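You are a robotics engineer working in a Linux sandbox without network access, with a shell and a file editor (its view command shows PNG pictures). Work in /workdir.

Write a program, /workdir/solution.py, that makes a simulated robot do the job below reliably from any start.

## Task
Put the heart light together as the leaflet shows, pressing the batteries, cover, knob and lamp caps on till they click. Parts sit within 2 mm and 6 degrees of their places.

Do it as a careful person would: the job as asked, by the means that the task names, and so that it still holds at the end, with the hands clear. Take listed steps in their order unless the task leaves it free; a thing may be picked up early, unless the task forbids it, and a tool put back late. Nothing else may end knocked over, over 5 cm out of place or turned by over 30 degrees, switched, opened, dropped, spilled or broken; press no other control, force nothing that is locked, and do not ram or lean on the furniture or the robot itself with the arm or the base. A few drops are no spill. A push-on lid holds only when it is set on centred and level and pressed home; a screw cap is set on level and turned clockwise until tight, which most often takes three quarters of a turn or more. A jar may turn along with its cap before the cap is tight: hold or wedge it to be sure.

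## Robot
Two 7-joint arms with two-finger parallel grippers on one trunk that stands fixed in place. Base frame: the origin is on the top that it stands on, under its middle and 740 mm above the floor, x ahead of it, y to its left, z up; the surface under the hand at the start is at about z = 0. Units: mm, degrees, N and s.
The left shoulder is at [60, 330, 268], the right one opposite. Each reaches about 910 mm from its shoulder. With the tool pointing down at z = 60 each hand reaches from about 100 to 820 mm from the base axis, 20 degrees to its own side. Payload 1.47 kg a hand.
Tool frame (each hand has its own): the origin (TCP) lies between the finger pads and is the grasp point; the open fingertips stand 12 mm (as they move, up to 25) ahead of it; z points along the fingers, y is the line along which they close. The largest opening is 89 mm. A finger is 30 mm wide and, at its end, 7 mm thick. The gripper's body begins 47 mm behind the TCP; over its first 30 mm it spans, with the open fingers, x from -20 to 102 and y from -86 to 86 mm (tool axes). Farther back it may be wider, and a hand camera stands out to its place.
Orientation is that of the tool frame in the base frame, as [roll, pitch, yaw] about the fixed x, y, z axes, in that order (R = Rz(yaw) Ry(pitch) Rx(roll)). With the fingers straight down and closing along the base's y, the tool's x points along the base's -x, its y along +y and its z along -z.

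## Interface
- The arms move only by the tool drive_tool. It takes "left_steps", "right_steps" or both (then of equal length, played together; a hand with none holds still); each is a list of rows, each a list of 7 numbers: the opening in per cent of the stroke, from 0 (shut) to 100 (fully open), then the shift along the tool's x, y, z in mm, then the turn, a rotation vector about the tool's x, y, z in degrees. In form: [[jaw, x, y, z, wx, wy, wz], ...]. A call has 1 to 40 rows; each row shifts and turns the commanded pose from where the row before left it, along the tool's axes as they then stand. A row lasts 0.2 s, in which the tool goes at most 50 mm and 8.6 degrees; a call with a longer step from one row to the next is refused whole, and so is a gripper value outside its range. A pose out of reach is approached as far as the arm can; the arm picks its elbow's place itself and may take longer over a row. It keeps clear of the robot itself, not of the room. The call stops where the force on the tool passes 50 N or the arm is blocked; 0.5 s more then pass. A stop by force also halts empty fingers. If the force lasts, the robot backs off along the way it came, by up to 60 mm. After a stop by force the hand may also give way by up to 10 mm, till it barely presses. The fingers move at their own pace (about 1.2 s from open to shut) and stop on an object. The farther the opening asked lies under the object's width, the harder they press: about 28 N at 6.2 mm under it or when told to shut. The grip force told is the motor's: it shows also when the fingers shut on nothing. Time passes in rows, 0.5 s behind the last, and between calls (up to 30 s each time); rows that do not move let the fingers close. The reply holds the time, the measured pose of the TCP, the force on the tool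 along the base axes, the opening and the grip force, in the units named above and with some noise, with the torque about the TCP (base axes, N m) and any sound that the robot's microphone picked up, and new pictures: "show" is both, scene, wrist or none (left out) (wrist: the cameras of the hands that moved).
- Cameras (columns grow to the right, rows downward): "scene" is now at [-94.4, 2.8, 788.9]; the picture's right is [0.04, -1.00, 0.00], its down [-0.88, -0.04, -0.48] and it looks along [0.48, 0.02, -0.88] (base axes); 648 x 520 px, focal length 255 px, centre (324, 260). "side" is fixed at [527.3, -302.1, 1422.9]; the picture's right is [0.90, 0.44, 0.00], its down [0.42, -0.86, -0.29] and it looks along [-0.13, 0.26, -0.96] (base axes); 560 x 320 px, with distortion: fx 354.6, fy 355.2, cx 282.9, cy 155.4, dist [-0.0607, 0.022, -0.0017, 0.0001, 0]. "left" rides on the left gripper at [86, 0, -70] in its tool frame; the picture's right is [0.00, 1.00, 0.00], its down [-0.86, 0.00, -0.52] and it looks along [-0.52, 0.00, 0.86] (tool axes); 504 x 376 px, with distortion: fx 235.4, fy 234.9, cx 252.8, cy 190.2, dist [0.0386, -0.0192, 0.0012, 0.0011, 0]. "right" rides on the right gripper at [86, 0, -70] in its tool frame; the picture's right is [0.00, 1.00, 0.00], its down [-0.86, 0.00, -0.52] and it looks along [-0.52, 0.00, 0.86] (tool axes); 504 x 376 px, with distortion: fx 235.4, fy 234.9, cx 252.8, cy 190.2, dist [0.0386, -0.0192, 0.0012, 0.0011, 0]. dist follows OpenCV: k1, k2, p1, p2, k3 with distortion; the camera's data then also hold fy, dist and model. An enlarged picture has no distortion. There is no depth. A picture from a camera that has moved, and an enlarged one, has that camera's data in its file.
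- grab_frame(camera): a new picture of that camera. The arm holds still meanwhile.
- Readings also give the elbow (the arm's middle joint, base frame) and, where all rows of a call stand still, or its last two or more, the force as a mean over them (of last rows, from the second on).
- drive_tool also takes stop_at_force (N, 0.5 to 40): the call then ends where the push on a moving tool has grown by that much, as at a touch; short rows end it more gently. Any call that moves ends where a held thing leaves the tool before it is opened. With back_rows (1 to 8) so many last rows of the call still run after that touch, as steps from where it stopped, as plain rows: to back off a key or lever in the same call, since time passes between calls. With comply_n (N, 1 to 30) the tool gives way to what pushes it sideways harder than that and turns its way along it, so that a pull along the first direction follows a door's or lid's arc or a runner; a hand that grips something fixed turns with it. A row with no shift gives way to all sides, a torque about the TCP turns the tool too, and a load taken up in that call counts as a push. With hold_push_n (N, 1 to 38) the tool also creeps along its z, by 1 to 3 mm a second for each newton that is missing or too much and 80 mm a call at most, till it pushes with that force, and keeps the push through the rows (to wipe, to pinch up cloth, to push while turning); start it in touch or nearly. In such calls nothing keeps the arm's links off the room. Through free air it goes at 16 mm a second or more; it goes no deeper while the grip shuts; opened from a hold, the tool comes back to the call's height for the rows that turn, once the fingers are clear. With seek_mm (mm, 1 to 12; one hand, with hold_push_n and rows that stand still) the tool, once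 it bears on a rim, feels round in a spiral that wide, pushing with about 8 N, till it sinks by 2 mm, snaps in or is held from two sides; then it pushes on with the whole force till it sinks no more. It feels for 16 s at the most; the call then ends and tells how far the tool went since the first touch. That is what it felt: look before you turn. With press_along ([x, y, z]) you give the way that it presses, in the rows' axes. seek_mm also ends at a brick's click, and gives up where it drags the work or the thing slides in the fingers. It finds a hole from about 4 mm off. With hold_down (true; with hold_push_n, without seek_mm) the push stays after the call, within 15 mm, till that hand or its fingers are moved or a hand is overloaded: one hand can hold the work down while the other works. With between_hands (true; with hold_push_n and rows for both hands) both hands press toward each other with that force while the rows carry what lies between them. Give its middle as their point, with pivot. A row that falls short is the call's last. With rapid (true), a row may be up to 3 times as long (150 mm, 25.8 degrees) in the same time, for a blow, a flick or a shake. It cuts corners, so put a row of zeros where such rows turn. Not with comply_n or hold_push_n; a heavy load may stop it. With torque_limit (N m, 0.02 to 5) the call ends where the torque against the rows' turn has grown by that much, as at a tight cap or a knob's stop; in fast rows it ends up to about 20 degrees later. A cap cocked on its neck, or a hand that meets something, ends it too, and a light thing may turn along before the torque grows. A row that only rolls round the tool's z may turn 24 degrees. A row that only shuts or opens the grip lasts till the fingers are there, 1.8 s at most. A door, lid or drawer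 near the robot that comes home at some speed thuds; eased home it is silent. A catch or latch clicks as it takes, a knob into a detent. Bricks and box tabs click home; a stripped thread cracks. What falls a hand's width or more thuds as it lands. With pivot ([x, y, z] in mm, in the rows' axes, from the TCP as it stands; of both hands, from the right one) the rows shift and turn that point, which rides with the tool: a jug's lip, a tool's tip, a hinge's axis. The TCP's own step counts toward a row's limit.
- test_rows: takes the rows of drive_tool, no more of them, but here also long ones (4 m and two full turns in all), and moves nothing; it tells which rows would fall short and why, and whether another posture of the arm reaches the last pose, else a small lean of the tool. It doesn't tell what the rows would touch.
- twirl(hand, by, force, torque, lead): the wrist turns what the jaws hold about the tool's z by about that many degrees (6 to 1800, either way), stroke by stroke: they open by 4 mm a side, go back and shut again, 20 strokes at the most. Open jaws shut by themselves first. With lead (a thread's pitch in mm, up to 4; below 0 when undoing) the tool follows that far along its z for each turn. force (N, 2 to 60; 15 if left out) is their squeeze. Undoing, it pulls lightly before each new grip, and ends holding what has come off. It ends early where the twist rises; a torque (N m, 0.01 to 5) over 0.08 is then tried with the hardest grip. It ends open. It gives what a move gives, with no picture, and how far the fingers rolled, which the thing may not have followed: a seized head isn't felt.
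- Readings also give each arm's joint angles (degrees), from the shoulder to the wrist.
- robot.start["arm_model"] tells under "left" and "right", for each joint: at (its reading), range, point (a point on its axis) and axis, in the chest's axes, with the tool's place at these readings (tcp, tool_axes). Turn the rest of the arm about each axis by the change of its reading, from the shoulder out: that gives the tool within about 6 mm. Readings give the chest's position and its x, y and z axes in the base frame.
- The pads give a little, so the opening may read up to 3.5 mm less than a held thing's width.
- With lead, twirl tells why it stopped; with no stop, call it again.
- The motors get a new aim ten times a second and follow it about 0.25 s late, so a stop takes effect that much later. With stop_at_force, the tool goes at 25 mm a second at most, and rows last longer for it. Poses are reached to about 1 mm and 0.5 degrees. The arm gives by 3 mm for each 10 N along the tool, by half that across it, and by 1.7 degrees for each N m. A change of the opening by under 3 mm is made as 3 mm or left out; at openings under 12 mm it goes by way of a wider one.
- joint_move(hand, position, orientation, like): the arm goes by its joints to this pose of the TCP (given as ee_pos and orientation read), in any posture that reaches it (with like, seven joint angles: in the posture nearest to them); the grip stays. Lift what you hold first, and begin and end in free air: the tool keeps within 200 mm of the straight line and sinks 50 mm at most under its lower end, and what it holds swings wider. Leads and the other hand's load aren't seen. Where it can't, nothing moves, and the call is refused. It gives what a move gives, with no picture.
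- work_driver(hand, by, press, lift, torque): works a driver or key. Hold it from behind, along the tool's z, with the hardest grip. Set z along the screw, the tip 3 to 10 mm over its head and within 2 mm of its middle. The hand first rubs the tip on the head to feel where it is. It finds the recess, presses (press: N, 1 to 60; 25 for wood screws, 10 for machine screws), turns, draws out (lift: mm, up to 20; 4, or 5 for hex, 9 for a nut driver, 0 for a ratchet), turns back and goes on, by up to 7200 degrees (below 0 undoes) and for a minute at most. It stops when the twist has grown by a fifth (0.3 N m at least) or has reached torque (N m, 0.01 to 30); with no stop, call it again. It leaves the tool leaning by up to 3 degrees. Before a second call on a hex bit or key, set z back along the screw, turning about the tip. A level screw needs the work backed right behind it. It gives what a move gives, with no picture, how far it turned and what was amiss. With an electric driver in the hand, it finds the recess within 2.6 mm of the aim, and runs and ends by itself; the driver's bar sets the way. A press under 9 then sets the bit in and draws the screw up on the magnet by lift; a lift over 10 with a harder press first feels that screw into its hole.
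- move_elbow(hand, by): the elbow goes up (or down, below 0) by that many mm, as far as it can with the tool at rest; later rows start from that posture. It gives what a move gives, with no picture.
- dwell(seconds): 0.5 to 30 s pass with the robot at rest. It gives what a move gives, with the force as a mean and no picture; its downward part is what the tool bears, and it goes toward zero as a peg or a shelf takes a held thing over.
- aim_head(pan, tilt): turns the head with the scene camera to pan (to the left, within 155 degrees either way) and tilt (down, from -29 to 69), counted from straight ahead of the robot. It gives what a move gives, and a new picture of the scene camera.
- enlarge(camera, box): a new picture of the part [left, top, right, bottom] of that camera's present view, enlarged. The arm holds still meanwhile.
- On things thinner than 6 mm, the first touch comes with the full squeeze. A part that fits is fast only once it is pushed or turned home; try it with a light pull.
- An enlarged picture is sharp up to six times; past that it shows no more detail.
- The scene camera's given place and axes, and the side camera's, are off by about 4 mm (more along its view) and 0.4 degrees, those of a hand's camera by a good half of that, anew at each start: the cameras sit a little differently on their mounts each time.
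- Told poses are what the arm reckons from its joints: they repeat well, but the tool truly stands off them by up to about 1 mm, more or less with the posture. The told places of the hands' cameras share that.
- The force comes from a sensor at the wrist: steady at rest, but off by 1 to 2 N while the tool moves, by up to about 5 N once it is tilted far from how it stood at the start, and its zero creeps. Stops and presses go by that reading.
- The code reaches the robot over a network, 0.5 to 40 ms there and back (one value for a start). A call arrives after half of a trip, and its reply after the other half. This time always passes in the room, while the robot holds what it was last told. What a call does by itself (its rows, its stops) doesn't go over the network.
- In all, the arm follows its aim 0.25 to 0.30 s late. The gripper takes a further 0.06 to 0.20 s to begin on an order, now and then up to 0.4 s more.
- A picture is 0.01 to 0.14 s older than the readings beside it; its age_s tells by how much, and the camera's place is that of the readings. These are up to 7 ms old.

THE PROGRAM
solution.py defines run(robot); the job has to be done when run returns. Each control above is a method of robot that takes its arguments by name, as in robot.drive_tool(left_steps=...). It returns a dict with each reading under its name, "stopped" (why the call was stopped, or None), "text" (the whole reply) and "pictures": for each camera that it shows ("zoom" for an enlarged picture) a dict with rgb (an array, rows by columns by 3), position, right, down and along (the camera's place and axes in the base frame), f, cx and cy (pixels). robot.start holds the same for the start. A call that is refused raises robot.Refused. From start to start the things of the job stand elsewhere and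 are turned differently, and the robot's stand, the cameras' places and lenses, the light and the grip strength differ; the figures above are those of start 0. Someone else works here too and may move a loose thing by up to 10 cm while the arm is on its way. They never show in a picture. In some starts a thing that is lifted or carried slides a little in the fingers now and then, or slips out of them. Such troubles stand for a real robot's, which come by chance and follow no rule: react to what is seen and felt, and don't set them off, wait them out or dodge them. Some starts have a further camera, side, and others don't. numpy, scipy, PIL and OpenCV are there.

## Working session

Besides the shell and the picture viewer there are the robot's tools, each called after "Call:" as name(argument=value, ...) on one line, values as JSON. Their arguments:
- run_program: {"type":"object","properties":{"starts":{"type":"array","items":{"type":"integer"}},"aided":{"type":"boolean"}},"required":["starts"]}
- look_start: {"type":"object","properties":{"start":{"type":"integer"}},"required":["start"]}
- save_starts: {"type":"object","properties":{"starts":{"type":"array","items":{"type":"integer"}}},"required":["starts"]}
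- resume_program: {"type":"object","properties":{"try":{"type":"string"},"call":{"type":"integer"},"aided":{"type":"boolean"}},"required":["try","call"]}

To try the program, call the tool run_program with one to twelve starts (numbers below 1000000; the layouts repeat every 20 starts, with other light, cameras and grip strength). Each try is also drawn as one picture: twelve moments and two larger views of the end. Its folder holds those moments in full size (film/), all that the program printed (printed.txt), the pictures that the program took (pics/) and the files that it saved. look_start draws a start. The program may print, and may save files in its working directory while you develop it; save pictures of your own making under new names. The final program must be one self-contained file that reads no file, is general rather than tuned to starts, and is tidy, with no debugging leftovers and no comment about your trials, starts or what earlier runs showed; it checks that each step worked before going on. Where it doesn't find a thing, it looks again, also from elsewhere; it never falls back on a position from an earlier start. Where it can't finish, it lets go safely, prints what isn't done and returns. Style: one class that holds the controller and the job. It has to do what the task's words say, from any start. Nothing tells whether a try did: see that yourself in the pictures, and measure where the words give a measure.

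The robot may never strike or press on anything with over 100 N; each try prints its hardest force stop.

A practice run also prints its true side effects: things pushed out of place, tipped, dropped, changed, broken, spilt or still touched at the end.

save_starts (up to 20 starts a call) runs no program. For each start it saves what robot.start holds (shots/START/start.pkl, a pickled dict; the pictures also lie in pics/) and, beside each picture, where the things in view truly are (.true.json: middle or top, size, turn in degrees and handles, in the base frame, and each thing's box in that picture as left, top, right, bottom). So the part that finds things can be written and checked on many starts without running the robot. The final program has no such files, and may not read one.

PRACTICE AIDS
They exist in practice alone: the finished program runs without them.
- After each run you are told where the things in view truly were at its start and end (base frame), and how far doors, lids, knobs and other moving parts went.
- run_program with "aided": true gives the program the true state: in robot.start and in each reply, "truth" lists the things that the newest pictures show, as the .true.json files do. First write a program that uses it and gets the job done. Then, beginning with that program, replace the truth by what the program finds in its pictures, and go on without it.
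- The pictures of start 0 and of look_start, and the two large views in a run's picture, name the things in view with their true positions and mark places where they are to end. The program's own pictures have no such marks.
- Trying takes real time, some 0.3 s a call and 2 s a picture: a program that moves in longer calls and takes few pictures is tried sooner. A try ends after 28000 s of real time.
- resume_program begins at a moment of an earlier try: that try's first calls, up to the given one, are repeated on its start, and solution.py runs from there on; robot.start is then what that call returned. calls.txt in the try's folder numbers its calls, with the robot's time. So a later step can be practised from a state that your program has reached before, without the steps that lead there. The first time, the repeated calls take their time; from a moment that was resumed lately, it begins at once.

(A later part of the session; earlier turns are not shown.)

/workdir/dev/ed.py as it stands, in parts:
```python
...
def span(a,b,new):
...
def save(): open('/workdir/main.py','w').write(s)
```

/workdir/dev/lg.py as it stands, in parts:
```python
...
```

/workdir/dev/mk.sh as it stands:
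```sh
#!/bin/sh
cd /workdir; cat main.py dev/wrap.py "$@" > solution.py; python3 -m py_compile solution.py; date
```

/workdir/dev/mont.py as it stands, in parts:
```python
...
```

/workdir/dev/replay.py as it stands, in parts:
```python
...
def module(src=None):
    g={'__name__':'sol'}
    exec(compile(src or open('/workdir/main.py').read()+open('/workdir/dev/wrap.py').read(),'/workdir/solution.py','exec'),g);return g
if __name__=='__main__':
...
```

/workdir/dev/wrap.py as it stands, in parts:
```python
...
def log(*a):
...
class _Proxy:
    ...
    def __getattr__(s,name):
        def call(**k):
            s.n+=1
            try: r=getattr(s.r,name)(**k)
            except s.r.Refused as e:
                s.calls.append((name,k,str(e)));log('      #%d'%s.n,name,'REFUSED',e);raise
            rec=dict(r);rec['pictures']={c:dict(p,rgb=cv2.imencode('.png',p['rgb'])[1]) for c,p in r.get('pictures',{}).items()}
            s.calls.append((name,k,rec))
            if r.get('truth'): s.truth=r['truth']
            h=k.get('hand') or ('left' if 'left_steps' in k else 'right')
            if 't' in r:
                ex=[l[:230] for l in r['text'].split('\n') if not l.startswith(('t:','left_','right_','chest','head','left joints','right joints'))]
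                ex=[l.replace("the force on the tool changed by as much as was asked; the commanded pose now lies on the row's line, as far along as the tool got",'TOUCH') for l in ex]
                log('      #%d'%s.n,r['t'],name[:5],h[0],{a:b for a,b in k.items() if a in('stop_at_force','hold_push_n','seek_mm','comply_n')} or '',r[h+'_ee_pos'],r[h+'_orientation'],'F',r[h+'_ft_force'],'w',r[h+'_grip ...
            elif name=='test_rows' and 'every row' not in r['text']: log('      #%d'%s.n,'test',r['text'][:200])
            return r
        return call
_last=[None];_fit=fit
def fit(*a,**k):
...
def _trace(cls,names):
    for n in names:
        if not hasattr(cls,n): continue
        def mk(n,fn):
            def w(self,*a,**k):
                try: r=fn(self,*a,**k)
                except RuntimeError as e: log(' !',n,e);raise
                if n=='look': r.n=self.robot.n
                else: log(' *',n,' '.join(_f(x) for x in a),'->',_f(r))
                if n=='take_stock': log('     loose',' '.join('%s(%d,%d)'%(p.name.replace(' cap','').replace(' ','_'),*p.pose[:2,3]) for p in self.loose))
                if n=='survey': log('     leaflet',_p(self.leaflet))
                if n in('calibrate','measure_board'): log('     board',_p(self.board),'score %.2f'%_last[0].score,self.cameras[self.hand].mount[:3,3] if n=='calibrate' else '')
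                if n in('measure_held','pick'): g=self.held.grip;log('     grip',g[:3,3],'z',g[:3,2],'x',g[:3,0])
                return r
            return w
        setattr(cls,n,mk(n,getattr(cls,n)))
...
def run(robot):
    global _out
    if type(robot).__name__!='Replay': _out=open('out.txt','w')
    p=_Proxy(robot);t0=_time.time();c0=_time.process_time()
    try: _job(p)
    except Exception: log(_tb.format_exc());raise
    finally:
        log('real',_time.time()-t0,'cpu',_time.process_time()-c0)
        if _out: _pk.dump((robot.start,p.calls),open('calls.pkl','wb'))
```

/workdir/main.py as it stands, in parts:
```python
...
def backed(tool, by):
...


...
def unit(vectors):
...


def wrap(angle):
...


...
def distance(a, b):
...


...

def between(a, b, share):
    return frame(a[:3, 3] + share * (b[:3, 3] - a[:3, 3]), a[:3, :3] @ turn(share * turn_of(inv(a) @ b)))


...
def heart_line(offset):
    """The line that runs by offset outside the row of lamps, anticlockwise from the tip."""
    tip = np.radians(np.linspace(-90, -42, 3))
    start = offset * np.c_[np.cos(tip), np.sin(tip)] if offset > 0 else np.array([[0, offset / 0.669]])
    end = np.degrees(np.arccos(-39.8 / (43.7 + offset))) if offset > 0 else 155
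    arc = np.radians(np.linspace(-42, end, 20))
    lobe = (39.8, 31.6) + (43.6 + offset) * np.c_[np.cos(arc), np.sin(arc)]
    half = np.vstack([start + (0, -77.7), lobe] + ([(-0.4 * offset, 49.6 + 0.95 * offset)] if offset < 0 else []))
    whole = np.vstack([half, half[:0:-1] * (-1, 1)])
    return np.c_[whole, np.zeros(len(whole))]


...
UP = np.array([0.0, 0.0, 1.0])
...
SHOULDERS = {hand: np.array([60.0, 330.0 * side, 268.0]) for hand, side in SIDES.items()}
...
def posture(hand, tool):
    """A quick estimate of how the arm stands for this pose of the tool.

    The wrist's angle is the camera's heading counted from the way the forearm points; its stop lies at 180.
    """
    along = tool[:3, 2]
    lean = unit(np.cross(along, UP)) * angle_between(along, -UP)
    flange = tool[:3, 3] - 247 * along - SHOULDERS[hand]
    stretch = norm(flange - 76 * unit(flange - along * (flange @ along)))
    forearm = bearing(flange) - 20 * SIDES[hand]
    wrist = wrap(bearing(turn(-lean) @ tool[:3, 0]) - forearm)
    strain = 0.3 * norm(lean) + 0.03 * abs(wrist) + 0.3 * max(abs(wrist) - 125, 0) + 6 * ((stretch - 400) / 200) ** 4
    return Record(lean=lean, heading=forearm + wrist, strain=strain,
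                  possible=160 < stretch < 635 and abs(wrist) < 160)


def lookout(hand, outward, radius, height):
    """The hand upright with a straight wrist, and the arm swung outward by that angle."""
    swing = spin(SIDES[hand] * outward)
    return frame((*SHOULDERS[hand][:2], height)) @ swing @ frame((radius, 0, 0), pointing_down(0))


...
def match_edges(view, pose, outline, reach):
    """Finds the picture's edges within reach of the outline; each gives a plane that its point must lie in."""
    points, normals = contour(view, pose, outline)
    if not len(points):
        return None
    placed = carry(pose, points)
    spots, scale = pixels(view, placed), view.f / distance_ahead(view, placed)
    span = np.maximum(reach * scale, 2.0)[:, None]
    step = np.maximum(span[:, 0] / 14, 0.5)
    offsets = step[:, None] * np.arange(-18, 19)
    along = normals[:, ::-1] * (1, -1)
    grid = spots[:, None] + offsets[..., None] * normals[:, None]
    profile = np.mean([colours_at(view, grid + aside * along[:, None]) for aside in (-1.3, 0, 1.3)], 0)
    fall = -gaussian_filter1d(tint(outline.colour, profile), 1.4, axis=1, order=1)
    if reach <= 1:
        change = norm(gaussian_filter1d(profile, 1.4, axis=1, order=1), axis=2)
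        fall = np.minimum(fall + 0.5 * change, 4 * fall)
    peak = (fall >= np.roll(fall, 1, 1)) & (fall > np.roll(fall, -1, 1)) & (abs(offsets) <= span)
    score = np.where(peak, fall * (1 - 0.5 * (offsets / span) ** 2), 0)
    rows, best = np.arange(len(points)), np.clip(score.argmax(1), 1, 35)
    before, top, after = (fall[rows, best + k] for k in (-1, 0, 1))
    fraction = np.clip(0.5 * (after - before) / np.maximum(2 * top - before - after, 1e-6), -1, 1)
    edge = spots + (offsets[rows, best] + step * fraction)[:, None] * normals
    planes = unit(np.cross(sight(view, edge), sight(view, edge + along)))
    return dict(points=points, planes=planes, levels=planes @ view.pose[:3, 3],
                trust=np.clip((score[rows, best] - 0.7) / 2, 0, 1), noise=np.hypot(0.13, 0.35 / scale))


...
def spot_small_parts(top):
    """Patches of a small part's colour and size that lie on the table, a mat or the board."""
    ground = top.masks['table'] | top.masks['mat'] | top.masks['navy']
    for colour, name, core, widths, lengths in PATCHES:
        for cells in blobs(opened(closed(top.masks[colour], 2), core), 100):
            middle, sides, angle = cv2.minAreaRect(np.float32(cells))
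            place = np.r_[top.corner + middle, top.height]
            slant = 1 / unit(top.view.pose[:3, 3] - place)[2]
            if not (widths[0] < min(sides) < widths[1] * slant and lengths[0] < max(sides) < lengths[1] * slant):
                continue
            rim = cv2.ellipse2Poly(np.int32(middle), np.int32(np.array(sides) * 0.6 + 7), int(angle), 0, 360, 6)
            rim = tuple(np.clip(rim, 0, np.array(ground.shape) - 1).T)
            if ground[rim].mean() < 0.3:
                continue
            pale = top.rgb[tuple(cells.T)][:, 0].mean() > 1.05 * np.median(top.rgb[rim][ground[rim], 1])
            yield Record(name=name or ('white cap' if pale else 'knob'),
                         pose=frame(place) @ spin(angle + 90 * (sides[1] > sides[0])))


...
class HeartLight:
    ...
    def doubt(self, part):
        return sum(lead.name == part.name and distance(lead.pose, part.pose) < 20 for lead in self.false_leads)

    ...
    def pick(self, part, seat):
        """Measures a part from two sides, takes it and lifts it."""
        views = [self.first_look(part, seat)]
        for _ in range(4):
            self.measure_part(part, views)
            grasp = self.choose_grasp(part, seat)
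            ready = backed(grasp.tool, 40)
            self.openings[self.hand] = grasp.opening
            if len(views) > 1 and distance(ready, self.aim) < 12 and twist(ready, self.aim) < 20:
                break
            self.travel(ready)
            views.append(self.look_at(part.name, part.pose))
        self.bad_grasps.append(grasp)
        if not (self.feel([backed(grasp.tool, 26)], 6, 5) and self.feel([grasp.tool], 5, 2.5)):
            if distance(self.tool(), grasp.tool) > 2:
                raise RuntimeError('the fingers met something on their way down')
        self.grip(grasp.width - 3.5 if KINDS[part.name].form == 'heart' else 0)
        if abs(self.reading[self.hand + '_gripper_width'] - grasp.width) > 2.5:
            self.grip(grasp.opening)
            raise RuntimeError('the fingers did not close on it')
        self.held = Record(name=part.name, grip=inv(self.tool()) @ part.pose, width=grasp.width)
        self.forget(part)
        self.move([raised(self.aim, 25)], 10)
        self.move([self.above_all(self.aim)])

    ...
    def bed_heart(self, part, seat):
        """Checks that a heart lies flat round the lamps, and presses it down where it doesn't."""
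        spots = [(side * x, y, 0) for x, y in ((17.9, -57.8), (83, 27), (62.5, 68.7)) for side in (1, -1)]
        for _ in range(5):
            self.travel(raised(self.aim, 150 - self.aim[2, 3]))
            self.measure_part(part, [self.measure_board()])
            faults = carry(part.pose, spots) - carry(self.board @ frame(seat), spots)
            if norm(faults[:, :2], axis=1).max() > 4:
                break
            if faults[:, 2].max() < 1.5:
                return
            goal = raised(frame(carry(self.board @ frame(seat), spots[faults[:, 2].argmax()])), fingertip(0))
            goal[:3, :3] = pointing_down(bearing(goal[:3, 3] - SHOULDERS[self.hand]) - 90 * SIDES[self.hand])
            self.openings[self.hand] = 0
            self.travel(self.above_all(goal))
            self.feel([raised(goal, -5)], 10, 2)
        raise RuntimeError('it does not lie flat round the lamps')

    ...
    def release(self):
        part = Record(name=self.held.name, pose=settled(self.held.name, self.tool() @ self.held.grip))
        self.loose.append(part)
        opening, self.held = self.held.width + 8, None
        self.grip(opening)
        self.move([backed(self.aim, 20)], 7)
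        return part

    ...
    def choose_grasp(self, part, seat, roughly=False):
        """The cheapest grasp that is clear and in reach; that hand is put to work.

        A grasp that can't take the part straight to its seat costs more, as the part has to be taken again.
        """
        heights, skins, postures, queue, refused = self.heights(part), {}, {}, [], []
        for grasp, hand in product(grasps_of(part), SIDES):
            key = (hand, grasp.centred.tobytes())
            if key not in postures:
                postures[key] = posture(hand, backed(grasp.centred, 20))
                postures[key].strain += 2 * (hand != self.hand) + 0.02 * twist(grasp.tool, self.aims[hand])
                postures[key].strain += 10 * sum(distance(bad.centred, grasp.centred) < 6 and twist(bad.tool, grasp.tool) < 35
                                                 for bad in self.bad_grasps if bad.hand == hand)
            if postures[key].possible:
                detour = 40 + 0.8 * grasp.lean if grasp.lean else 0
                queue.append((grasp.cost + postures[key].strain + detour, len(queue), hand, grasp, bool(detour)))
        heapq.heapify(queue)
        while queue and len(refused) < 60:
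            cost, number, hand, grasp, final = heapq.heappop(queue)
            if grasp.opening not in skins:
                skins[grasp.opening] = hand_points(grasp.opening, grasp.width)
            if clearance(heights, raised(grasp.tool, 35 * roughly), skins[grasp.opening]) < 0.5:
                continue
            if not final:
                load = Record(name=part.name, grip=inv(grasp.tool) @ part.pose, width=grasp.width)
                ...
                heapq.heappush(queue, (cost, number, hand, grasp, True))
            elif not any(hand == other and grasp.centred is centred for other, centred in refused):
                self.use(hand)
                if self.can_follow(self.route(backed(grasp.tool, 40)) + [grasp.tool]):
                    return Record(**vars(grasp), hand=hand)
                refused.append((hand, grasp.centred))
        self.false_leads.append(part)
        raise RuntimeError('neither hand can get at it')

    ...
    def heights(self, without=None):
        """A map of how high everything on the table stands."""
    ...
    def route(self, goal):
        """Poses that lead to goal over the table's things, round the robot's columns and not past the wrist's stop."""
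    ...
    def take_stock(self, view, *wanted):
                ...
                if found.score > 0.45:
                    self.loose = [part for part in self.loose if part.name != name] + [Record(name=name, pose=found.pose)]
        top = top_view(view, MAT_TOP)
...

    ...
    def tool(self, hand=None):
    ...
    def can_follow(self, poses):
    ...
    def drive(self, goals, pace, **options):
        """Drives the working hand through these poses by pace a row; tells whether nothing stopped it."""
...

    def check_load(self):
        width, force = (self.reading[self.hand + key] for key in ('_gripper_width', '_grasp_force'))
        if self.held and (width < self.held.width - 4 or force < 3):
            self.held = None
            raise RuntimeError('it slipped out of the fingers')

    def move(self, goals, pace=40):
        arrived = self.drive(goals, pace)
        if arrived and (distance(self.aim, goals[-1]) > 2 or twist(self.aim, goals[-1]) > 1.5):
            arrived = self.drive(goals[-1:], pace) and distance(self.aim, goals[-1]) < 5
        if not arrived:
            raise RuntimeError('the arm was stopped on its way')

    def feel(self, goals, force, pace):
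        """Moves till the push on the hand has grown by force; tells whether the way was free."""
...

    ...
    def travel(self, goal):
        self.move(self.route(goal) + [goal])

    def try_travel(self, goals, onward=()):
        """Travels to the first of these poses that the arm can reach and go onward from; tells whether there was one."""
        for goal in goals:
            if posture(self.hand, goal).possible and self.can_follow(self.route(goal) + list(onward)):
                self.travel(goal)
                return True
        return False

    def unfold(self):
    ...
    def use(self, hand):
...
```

```bash
cd /workdir && grep -n "take_stock\|measure_board\|measure_held" runs/010_start1/out.txt | sed -E 's/.*\* (\w+).*(n=[0-9]+|score=[0-9.]+).*/\1 \2/' | head -52 | tr '\n' ';' | sed 's/measure_//g'; grep "board \[" runs/010_start1/out.txt | cut -c11-70 | head -22; C=4 python3 dev/show.py 10.1 476r 476t 480
```

```text
take_stock n=6;take_stock n=7;take_stock n=32;board n=45;held score=0.87;take_stock n=59;held score=0.94;take_stock n=82;board n=95;held score=0.96;take_stock n=110;board n=123;held score=0.85;board n=131;take_stock n=137;board n=150;held score=0.81;board n=157;board n=161;board n=165;take_stock n=169;board n=182;held score=0.85;take_stock n=196;board n=209;held score=0.98;take_stock n=222;board n=235;held score=0.83;take_stock n=249;board n=262;held score=0.59;take_stock n=275;board n=288;held score=0.85;take_stock n=301;board n=314;held score=0.76;take_stock n=327;board n=340;held score=0.94;take_stock n=355;board n=368;held score=0.72;take_stock n=383;board n=396;held score=0.82;take_stock n=411;board n=424;held score=0.79;take_stock n=440;board n=461; [354.06 -83.52  -0.05] h-90.0 t0.0 score 0.94 [ 81.78  -1.4
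 [353.98 -83.84  -0.04] h-89.9 t0.1 score 0.93 [ 86.38  -0.6
 [354.   -84.04  -0.09] h-90.0 t0.1 score 0.85 
 [354.25 -83.64  -0.17] h-90.1 t0.1 score 0.91 
 [353.8  -82.86  -0.16] h-89.5 t0.1 score 0.78 
 [353.83 -83.62  -0.16] h-89.8 t0.1 score 0.80 
 [354.14 -83.38  -0.17] h-90.1 t0.1 score 0.82 
 [353.97 -83.16  -0.17] h-90.1 t0.1 score 0.96 
 [353.97 -83.14  -0.16] h-90.0 t0.1 score 0.94 
 [353.55 -83.38  -0.15] h-90.0 t0.1 score 0.92 
 [354.44 -83.14  -0.12] h-89.9 t0.1 score 0.93 
 [354.11 -83.84  -0.12] h-90.2 t0.1 score 0.82 
 [353.87 -83.2   -0.09] h-89.9 t0.1 score 0.88 
 [353.97 -82.97  -0.08] h-90.0 t0.1 score 0.72 
 [354.26 -83.87  -0.08] h-89.7 t0.1 score 0.88 
 [354.2  -83.48  -0.08] h-90.1 t0.1 score 0.77 
 [354.28 -83.13  -0.1 ] h-90.0 t0.1 score 0.86 
 [354.41 -82.95  -0.11] h-90.1 t0.1 score 0.90 
 [354.05 -83.75  -0.11] h-89.7 t0.1 score 0.85 
 [354.42 -83.35  -0.1 ] h-90.1 t0.1 score 0.76 
 [354.67 -83.18  -0.11] h-90.1 t0.1 score 0.88 
```

View /workdir/v/a.png

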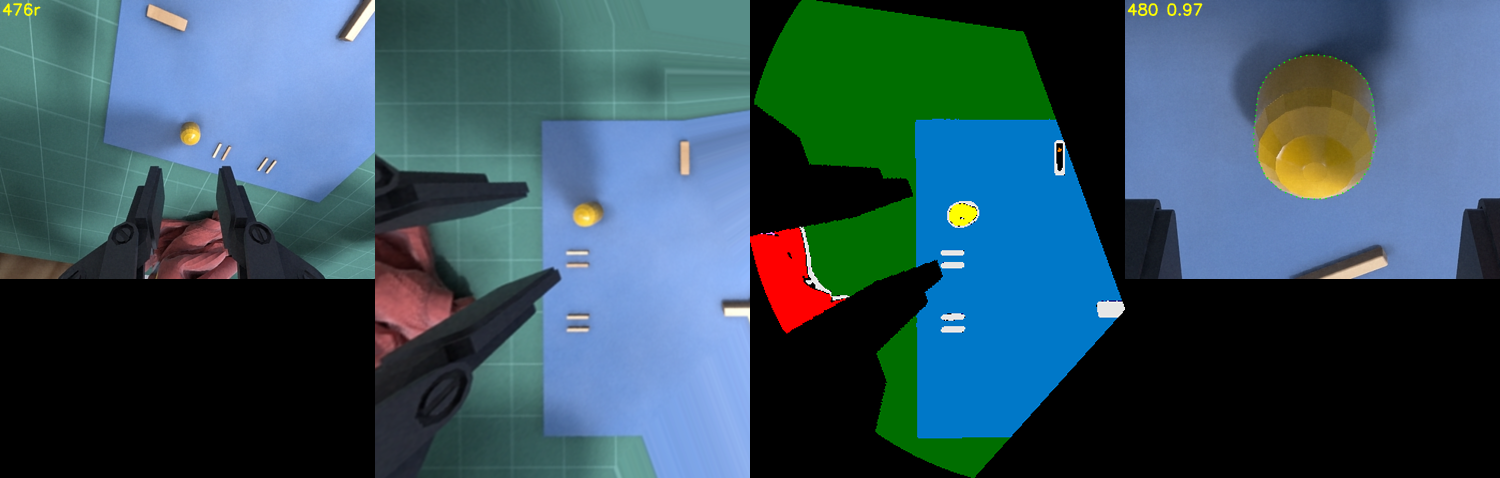

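```bash
cd /workdir && python3 dev/lg.py 10.1 119 131 | cut -c1-170 | grep -v "choose\|find\|loose"; python3 dev/lg.py 10.1 147 165 | cut -c1-170| grep -v "choose\|find\|loose"; C=4 python3 dev/show.py 10.1 124 151 157 183 210 263 369 423
```

```text
#119 180.7 l [413.5,121.4,61.7] [-180.0,0.2,-42.0] F [-0.3,-0.1,-0.4] w 34.4 18.3 q [-52,73,91,134,-77,80,38]
#120 181.4 l [413.8,121.5,70.3] [-180.0,0.2,-42.0] F [-0.2,0.2,-0.3] w 34.4 18.5 q [-52,73,92,133,-75,80,38]
* pick <red heart [420.51 185.18 18.42] h-89.9 t0.1> [0,0,27] -> None
grip [-37.12 -52.07 18.41] z [-0. 0. -1.] x [0.67 0.74 0. ]
#122 184.4 l [346.8,-147.2,76.0] [180.0,-0.3,-42.0] F [-0.2,-0.1,0.0] w 34.4 18.1 q [0,72,84,101,-74,81,57]
* measure_board -> v123
board [353.8 -82.86 -0.16] h-89.5 t0.1 score 0.78
* measure_held -> <[353.87 -84.3 57.44] h-89.8 t0.7 score=0.85>
grip [-36.93 -51.47 18.37] z [-0.01 0. -1. ] x [ 0.67 0.74 -0. ]
* line_up [0,0,27] -> [ 347.29 -145.85 45.22] h-41.7 t179.6
#125 185.6 l {5} [347.7,-146.1,69.0] [179.6,0.1,-42.0] F [-0.1,0.1,0.0] w 34.0 19.0 q [0,73,84,101,-74,80,57]
#126 191.5 l {9} [346.5,-146.4,46.8] [179.8,0.0,-41.8] F [-0.4,-0.2,7.7] w 34.4 18.9 q [0,74,81,102,-75,78,57]
#127 193.4 l [346.5,-146.4,46.8] [179.8,0.0,-41.9] F [-0.2,0.2,0.2] w 41.6 0.1 q [0,74,81,102,-75,78,57]
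#128 194.6 l [347.5,-145.6,62.7] [179.8,0.0,-41.9] F [-0.2,0.0,0.2] w 41.6 0.1 q [0,72,82,101,-74,79,57]
#129 195.3 l [346.1,-147.1,65.9] [179.9,0.0,-41.9] F [-0.1,-0.1,0.0] w 41.6 0.0 q [0,72,83,101,-73,79,57]
#130 197.0 l [346.2,-146.9,149.5] [179.8,0.5,-41.8] F [-0.3,-0.1,0.1] w 41.6 0.1 q [0,66,89,97,-66,87,55]
* measure_board -> v131
board [353.83 -83.62 -0.16] h-89.8 t0.1 score 0.80
* measure_part <red heart [353.77 -83.47 27.26] h-89.9 t0.3> [v131] -> <[353.77 -83.47 27.26] h-89.9 t0.3 score=0.74>
* bed_heart <red heart [353.77 -83.47 27.26] h-89.9 t0.3> [0,0,27] -> None
* set_in [0,0,27] -> True
* do_step red heart [0,0,27] -> None
#147 218.6 r [409.2,-263.4,71.0] [-179.9,0.5,41.9] F [0.0,-0.4,-0.4] w 24.0 16.9 q [-48,-8,61,151,12,34,-40]
* pick <silver heart [ 419.51 -324.3 19.01] h-90.0 t0.3> [0,0,32] -> None
grip [-33.32 52.35 18.49] z [-0. -0. -1.] x [-0.67 0.74 0. ]
#149 221.3 r [343.6,-21.8,77.2] [-179.9,0.0,41.8] F [0.2,-0.4,0.6] w 24.0 16.5 q [-62,-15,110,137,23,39,-12]
* measure_board -> v150
board [354.14 -83.38 -0.17] h-90.1 t0.1 score 0.82
* measure_held -> <[353.33 -82.77 58.31] h-90.0 t0.7 score=0.81>
grip [-33.38 51.97 18.79] z [-0.01 0. -1. ] x [-0.67 0.75 0.01]
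* line_up [0,0,32] -> [344.75 -22.16 50.12] h41.7 t179.2
#152 222.2 r {5} [344.9,-22.5,73.6] [180.0,0.7,41.9] F [-0.2,-0.1,0.1] w 24.0 16.6 q [-64,-16,111,137,25,39,-13]
#153 228.0 r {9} [344.8,-22.2,52.6] [-179.9,0.6,41.8] F [-0.1,1.1,1.8] w 24.0 16.4 q [-69,-20,117,137,30,37,-17] [TOUCH]
#154 229.3 r [344.8,-22.6,52.5] [-179.9,0.6,41.8] F [0.0,0.0,0.5] w 31.6 0.3 q [-69,-20,117,137,30,37,-17]
#155 230.4 r [345.0,-22.4,72.2] [-179.9,0.6,41.8] F [-0.2,0.3,0.0] w 31.6 0.1 q [-64,-17,112,137,25,39,-13]
#156 232.1 r [344.5,-21.8,150.6] [179.7,0.7,41.8] F [0.1,0.3,0.4] w 31.6 0.0 q [-29,-12,75,133,15,51,-6]
* measure_board -> v157
board [353.97 -83.16 -0.17] h-90.1 t0.1 score 0.96
* measure_part <silver heart [354.57 -82.94 33.1 ] h-90.0 t0.5> [v157] -> <[354.57 -82.94 33.1 ] h-90.0 t0.5 score=0.66>
#158 236.4 r [423.2,-20.9,76.0] [-179.7,0.0,130.5] F [0.2,0.1,0.6] w 0.0 22.8 q [-21,33,65,123,-40,49,-61]
#159 239.6 r {10} [423.1,-21.0,56.8] [-179.7,0.0,130.4] F [-0.4,-0.3,1.6] w 0.0 23.0 q [-19,34,62,123,-43,47,-59] [TOUCH]
#160 241.3 r [421.8,-21.5,149.8] [-180.0,0.1,130.4] F [0.3,0.4,0.4] w 0.0 22.6 q [-31,25,77,121,-30,57,-67]
* measure_board -> v161
board [353.97 -83.14 -0.16] h-90.0 t0.1 score 0.94
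* measure_part <silver heart [354.83 -82.81 32.93] h-90.0 t0.3> [v161] -> <[354.83 -82.81 32.93] h-90.0 t0.3 score=0.66>
#162 243.2 r [380.9,-0.3,75.9] [-179.9,0.2,135.7] F [-0.1,0.0,1.0] w 0.0 22.8 q [-19,30,67,127,-39,47,-61]
#163 246.4 r {10} [381.5,0.4,56.6] [-179.9,0.2,135.7] F [-0.1,0.3,1.2] w 0.0 22.2 q [-17,32,64,127,-43,46,-59] [TOUCH]
#164 248.1 r [381.1,0.2,149.9] [-179.9,0.2,135.7] F [0.0,0.1,0.5] w 0.0 22.6 q [-31,24,82,124,-29,56,-67]
* measure_board -> v165
board [353.55 -83.38 -0.15] h-90.0 t0.1 score 0.92
* measure_part <silver heart [354.34 -82.85 32.84] h-90.1 t0.4> [v165] -> <[354.34 -82.85 32.84] h-90.1 t0.4 score=0.60>
* bed_heart <silver heart [354.34 -82.85 32.84] h-90.1 t0.4> [0,0,32] -> None
* set_in [0,0,32] -> True
* do_step silver heart [0,0,32] -> NoneTraceback (most recent call last):
  File "/workdir/dev/show.py", line 45, in <module>
    ims=[i for s in specs for i in picture(D,s)]
                                   ~~~~~~~^^^^^
  File "/workdir/dev/show.py", line 36, in picture
    v=D['views'][n];im=cv2.resize(np.uint8(v.rgb[...,::-1]),None,fx=2,fy=2,interpolation=cv2.INTER_CUBIC);txt=spec
      ~~~~~~~~~~^^^
KeyError: 423
```

View /workdir/v/a.png

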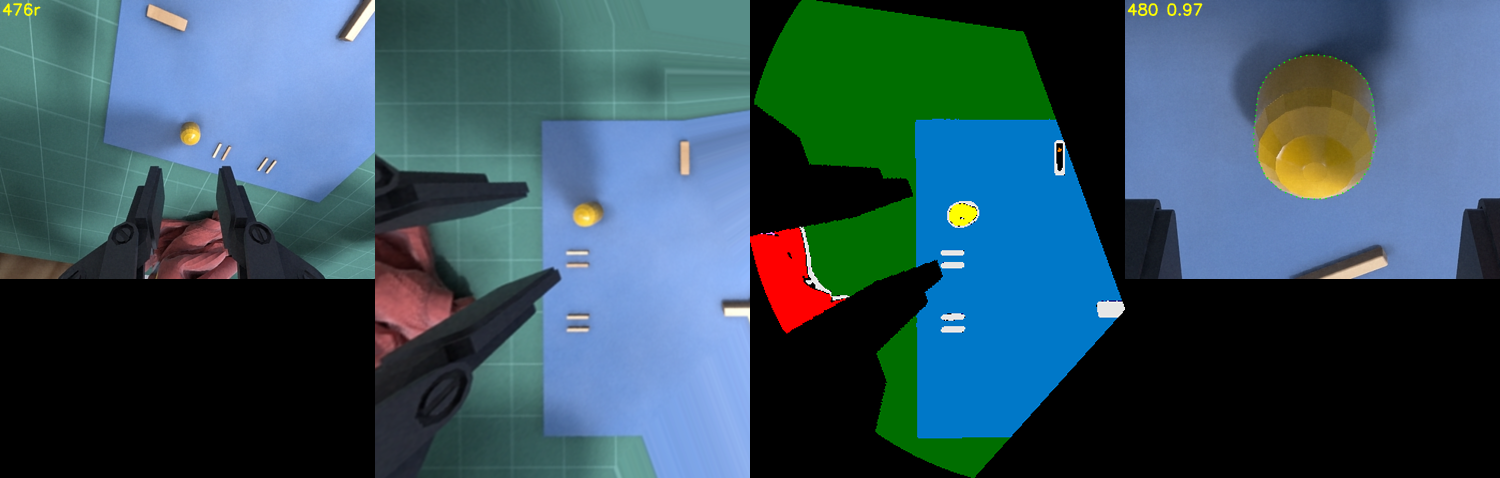

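```bash
cd /workdir && rm -f v/*.png; C=4 python3 dev/show.py 10.1 124 151 157 183 210 263 369 424
```

```text
(no output)
```

View /workdir/v/a.png

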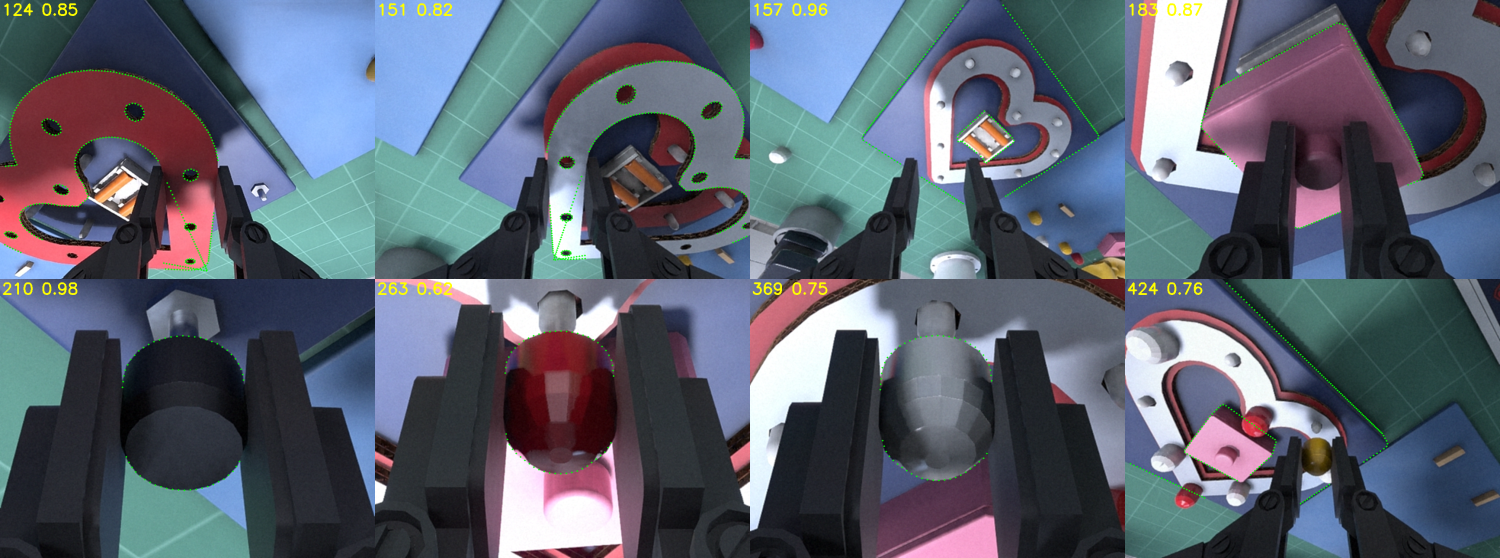

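```bash
cd /workdir && tail -n 4 runs/010_start1/out.txt | cut -c1-150; python3 - <<'EOF'
from dev.ed import *
rep("np.array([[0, offset / 0.669]])","np.array([[0, -offset / 0.669]])")
rep('''    if reach <= 1:
        change = norm(gaussian_filter1d(profile, 1.4, axis=1, order=1), axis=2)
        fall = np.minimum(fall + 0.5 * change, 4 * fall)
''','''    if reach <= 1.5:
        change = norm(gaussian_filter1d(profile, 1.4, axis=1, order=1), axis=2)
        fall = np.maximum(np.minimum(fall + 0.5 * change, 4 * fall), 0.25 * change)
''')
span("    strain = 0.3 * norm(lean)","def lookout",'''    crowding = max(240 - norm(flange[:2] + SHOULDERS[hand][:2] - column) for column in (-SHOULDERS[hand][:2] * (-1, 1), 0))
    strain = (0.3 * norm(lean) + 0.03 * abs(wrist) + 0.3 * max(abs(wrist) - 125, 0) + 0.5 * max(crowding, 0)
              + 0.02 * abs(stretch - 380) + 0.2 * max(stretch - 570, 0) + (0.4 + abs(wrist) / 150) * max(160 - stretch, 0))
    return Record(lean=lean, heading=forearm + wrist, strain=strain, possible=100 < stretch < 635 and abs(wrist) < 160)


''')
rep('''            elif not any(hand == other and grasp.centred is centred for other, centred in refused):
                self.use(hand)
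                if self.can_follow(self.route(backed(grasp.tool, 40)) + [grasp.tool]):
                    return Record(**vars(grasp), hand=hand)
                refused.append((hand, grasp.centred))
''','''                continue
            self.use(hand)
            if self.can_follow(self.route(backed(grasp.tool, 40)) + [grasp.tool]):
                return Record(**vars(grasp), hand=hand)
            refusals += 1
            queue = [(cost + (other == hand) * (3 + 60 * likeness(grasp.tool, rival.tool)), number, other, rival, final)
                     for cost, number, other, rival, final in queue]
            heapq.heapify(queue)
''')
rep("queue, refused = self.heights(part), {}, {}, [], []","queue, refusals = self.heights(part), {}, {}, [], 0")
rep("len(refused) < 60","refusals < 50")
rep('''def between(a, b, share):''','''def likeness(a, b):
    """1 for poses that are turned alike, falling to about a third at 20 degrees."""
    return np.exp(8 * (np.sum(a[:3, :3] * b[:3, :3]) - 3))


def between(a, b, share):''')
span("    def check_load(self):","    def feel(",'''    def check_load(self):
        """Fingers that have got to the opening asked hold nothing."""
        if self.held and self.reading[self.hand + '_gripper_width'] < self.openings[self.hand] + 1.5:
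            self.held = None
            raise RuntimeError('it slipped out of the fingers')

    def move(self, goals, pace=40):
        if not self.drive(goals, pace) or distance(self.aim, goals[-1]) > 12:
            raise RuntimeError('the arm was stopped on its way')

''')
rep('''        self.move(self.route(goal) + [goal])
''','''        self.move(self.route(goal) + [goal])
        self.raise_elbow()

    def raise_elbow(self):
        """The elbow sags sideways over long moves; this keeps it up and off the room."""
        shoulder = SHOULDERS[self.hand]
        sideways = unit(np.cross(UP, backed(self.aim, 247)[:3, 3] - shoulder))
        if abs((self.reading[self.hand + '_elbow'] - shoulder) @ sideways) > 130:
            self.reading = self.robot.move_elbow(hand=self.hand, by=300)
''')
rep('''            yield Record(name=name or ('white cap' if pale else 'knob'),
''','''            yield Record(name=name or ('white cap' if pale else 'knob'), doubt=0.5 * (ground[rim].mean() < 0.85),
''')
rep("[Record(name=name, pose=found.pose)]","[Record(name=name, pose=found.pose, doubt=0)]")
rep("self.tool() @ self.held.grip))\n        self.loose.append(part)","self.tool() @ self.held.grip), doubt=0)\n        self.loose.append(part)")
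rep("return sum(lead.name","return part.doubt + sum(lead.name")
rep("faults[:, 2].max() < 1.5","faults[:, 2].max() < 1.8")
save()
w=open('dev/wrap.py').read()
w=w.replace("except RuntimeError as e: log(' !',n,e);raise","""except RuntimeError as e:
                    log(' !',n,e)
                    if n in('find','choose_grasp'):
                        _bad.append(len(self.fitted))
                        if _bad.count(_bad[-1])>=3 or (n=='find' and _bad.count(_bad[-1])>=2): raise _Cut()
                    raise""").replace("_last=[None];","class _Cut(Exception): pass\n_bad=[];_last=[None];").replace("    except Exception: log(_tb","    except _Cut: log('CUT')\n    except Exception: log(_tb")
w=w.replace("""                log('      #%d'%s.n,r['t']""","""                if name=='move_elbow': ex=[]
                log('      #%d'%s.n,r['t']""")
open('dev/wrap.py','w').write(w)
EOF
dev/mk.sh; python3 dev/replay.py 10.1 56 | tail -n 3 | cut -c1-200
```

```text
     loose white(491,-384)
 ! do_step the yellow cap could not be fitted
      #953 1329.3 drive r  [335.7, -560.5, 190.2] [-179.9, 0.1, -39.9] F [0.4, 0.1, 1.6] w 0.0 22.3 q [-153, 38, 121, 140, -35, 66, 29] 
real 2071.8955130577087 cpu 69.046775869
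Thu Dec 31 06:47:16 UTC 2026
      #21 41.3 drive l  [372.0, -65.2, 149.8] [180.0, 0.0, 45.1] F [-0.2, -0.1, -0.1] w 88.8 0.1 q [-68, -24, 114, 115, 26, 57, 77] 
The hand is not cleared away: the arm was stopped on its way.
real 3.33673357963562 cpu 3.5113370489999998
```

```bash
cd /workdir && wc -l main.py && cat dev/wrap.py dev/mk.sh
```

```text
1240 main.py


# ======== DEV WRAPPER ========
import pickle as _pk, time as _time, traceback as _tb
np.set_printoptions(precision=2,suppress=True,linewidth=200)
_out=None
def log(*a):
    print(*a,file=_out,flush=True)
def _p(P):
    return 'None' if P is None else '%s h%.1f t%.1f'%(np.round(P[:3,3],2),bearing(P[:3,0]),angle_between(P[:3,2],UP))
def _f(x):
    if isinstance(x,np.ndarray): return _p(x) if x.shape==(4,4) else (str(np.round(x,1)) if x.size<7 else 'arr')
    if isinstance(x,Record): return '<'+' '.join('%s=%s'%(k,_f(v)) for k,v in vars(x).items() if k in('name','pose','score','hand','tool','direct','n','cost','held','grip'))+'>'
    if isinstance(x,(list,tuple)): return '['+', '.join(_f(v) for v in x[:3])+(' ..%d'%len(x) if len(x)>3 else '')+']'
    if isinstance(x,float): return '%.2f'%x
    return str(x)[:60]
class _Proxy:
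    def __init__(s,r):
        s.r=r;s.start=r.start;s.Refused=r.Refused;s.calls=[];s.truth=r.start.get('truth');s.n=0
    def __getattr__(s,name):
        def call(**k):
            s.n+=1
            try: r=getattr(s.r,name)(**k)
            except s.r.Refused as e:
                s.calls.append((name,k,str(e)));log('      #%d'%s.n,name,'REFUSED',e);raise
            rec=dict(r);rec['pictures']={c:dict(p,rgb=cv2.imencode('.png',p['rgb'])[1]) for c,p in r.get('pictures',{}).items()}
            s.calls.append((name,k,rec))
            if r.get('truth'): s.truth=r['truth']
            h=k.get('hand') or ('left' if 'left_steps' in k else 'right')
            if 't' in r:
                ex=[l[:230] for l in r['text'].split('\n') if not l.startswith(('t:','left_','right_','chest','head','left joints','right joints'))]
                ex=[l.replace("the force on the tool changed by as much as was asked; the commanded pose now lies on the row's line, as far along as the tool got",'TOUCH') for l in ex]
                if name=='move_elbow': ex=[]
                log('      #%d'%s.n,r['t'],name[:5],h[0],{a:b for a,b in k.items() if a in('stop_at_force','hold_push_n','seek_mm','comply_n')} or '',r[h+'_ee_pos'],r[h+'_orientation'],'F',r[h+'_ft_force'],'w',r[h+'_gripper_width'],r[h+'_grasp_force'],'q',[int(q) for q in r[h+'_joint angles']],ex or '')
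            elif name=='test_rows' and 'every row' not in r['text']: log('      #%d'%s.n,'test',r['text'][:200])
            return r
        return call
class _Cut(Exception): pass
_bad=[];_last=[None];_fit=fit
def fit(*a,**k):
    _last[0]=_fit(*a,**k);return _last[0]
def _trace(cls,names):
    for n in names:
        if not hasattr(cls,n): continue
        def mk(n,fn):
            def w(self,*a,**k):
                try: r=fn(self,*a,**k)
                except RuntimeError as e:
                    log(' !',n,e)
                    if n in('find','choose_grasp'):
                        _bad.append(len(self.fitted))
                        if _bad.count(_bad[-1])>=3 or (n=='find' and _bad.count(_bad[-1])>=2): raise _Cut()
                    raise
                if n=='look': r.n=self.robot.n
                else: log(' *',n,' '.join(_f(x) for x in a),'->',_f(r))
                if n=='take_stock': log('     loose',' '.join('%s(%d,%d)'%(p.name.replace(' cap','').replace(' ','_'),*p.pose[:2,3]) for p in self.loose))
                if n=='survey': log('     leaflet',_p(self.leaflet))
                if n in('calibrate','measure_board'): log('     board',_p(self.board),'score %.2f'%_last[0].score,self.cameras[self.hand].mount[:3,3] if n=='calibrate' else '')
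                if n in('measure_held','pick'): g=self.held.grip;log('     grip',g[:3,3],'z',g[:3,2],'x',g[:3,0])
                return r
            return w
        setattr(cls,n,mk(n,getattr(cls,n)))
_trace(HeartLight,'look survey calibrate find_board measure_board measure_part measure_held pick choose_grasp set_aside line_up press_home bed_heart set_in do_step find take_stock'.split())
def _job(robot): HeartLight(robot).assemble()
def run(robot):
    global _out
    if type(robot).__name__!='Replay': _out=open('out.txt','w')
    p=_Proxy(robot);t0=_time.time();c0=_time.process_time()
    try: _job(p)
    except _Cut: log('CUT')
    except Exception: log(_tb.format_exc());raise
    finally:
        log('real',_time.time()-t0,'cpu',_time.process_time()-c0)
        if _out: _pk.dump((robot.start,p.calls),open('calls.pkl','wb'))
#!/bin/sh
cd /workdir; cat main.py dev/wrap.py "$@" > solution.py; python3 -m py_compile solution.py; date
```

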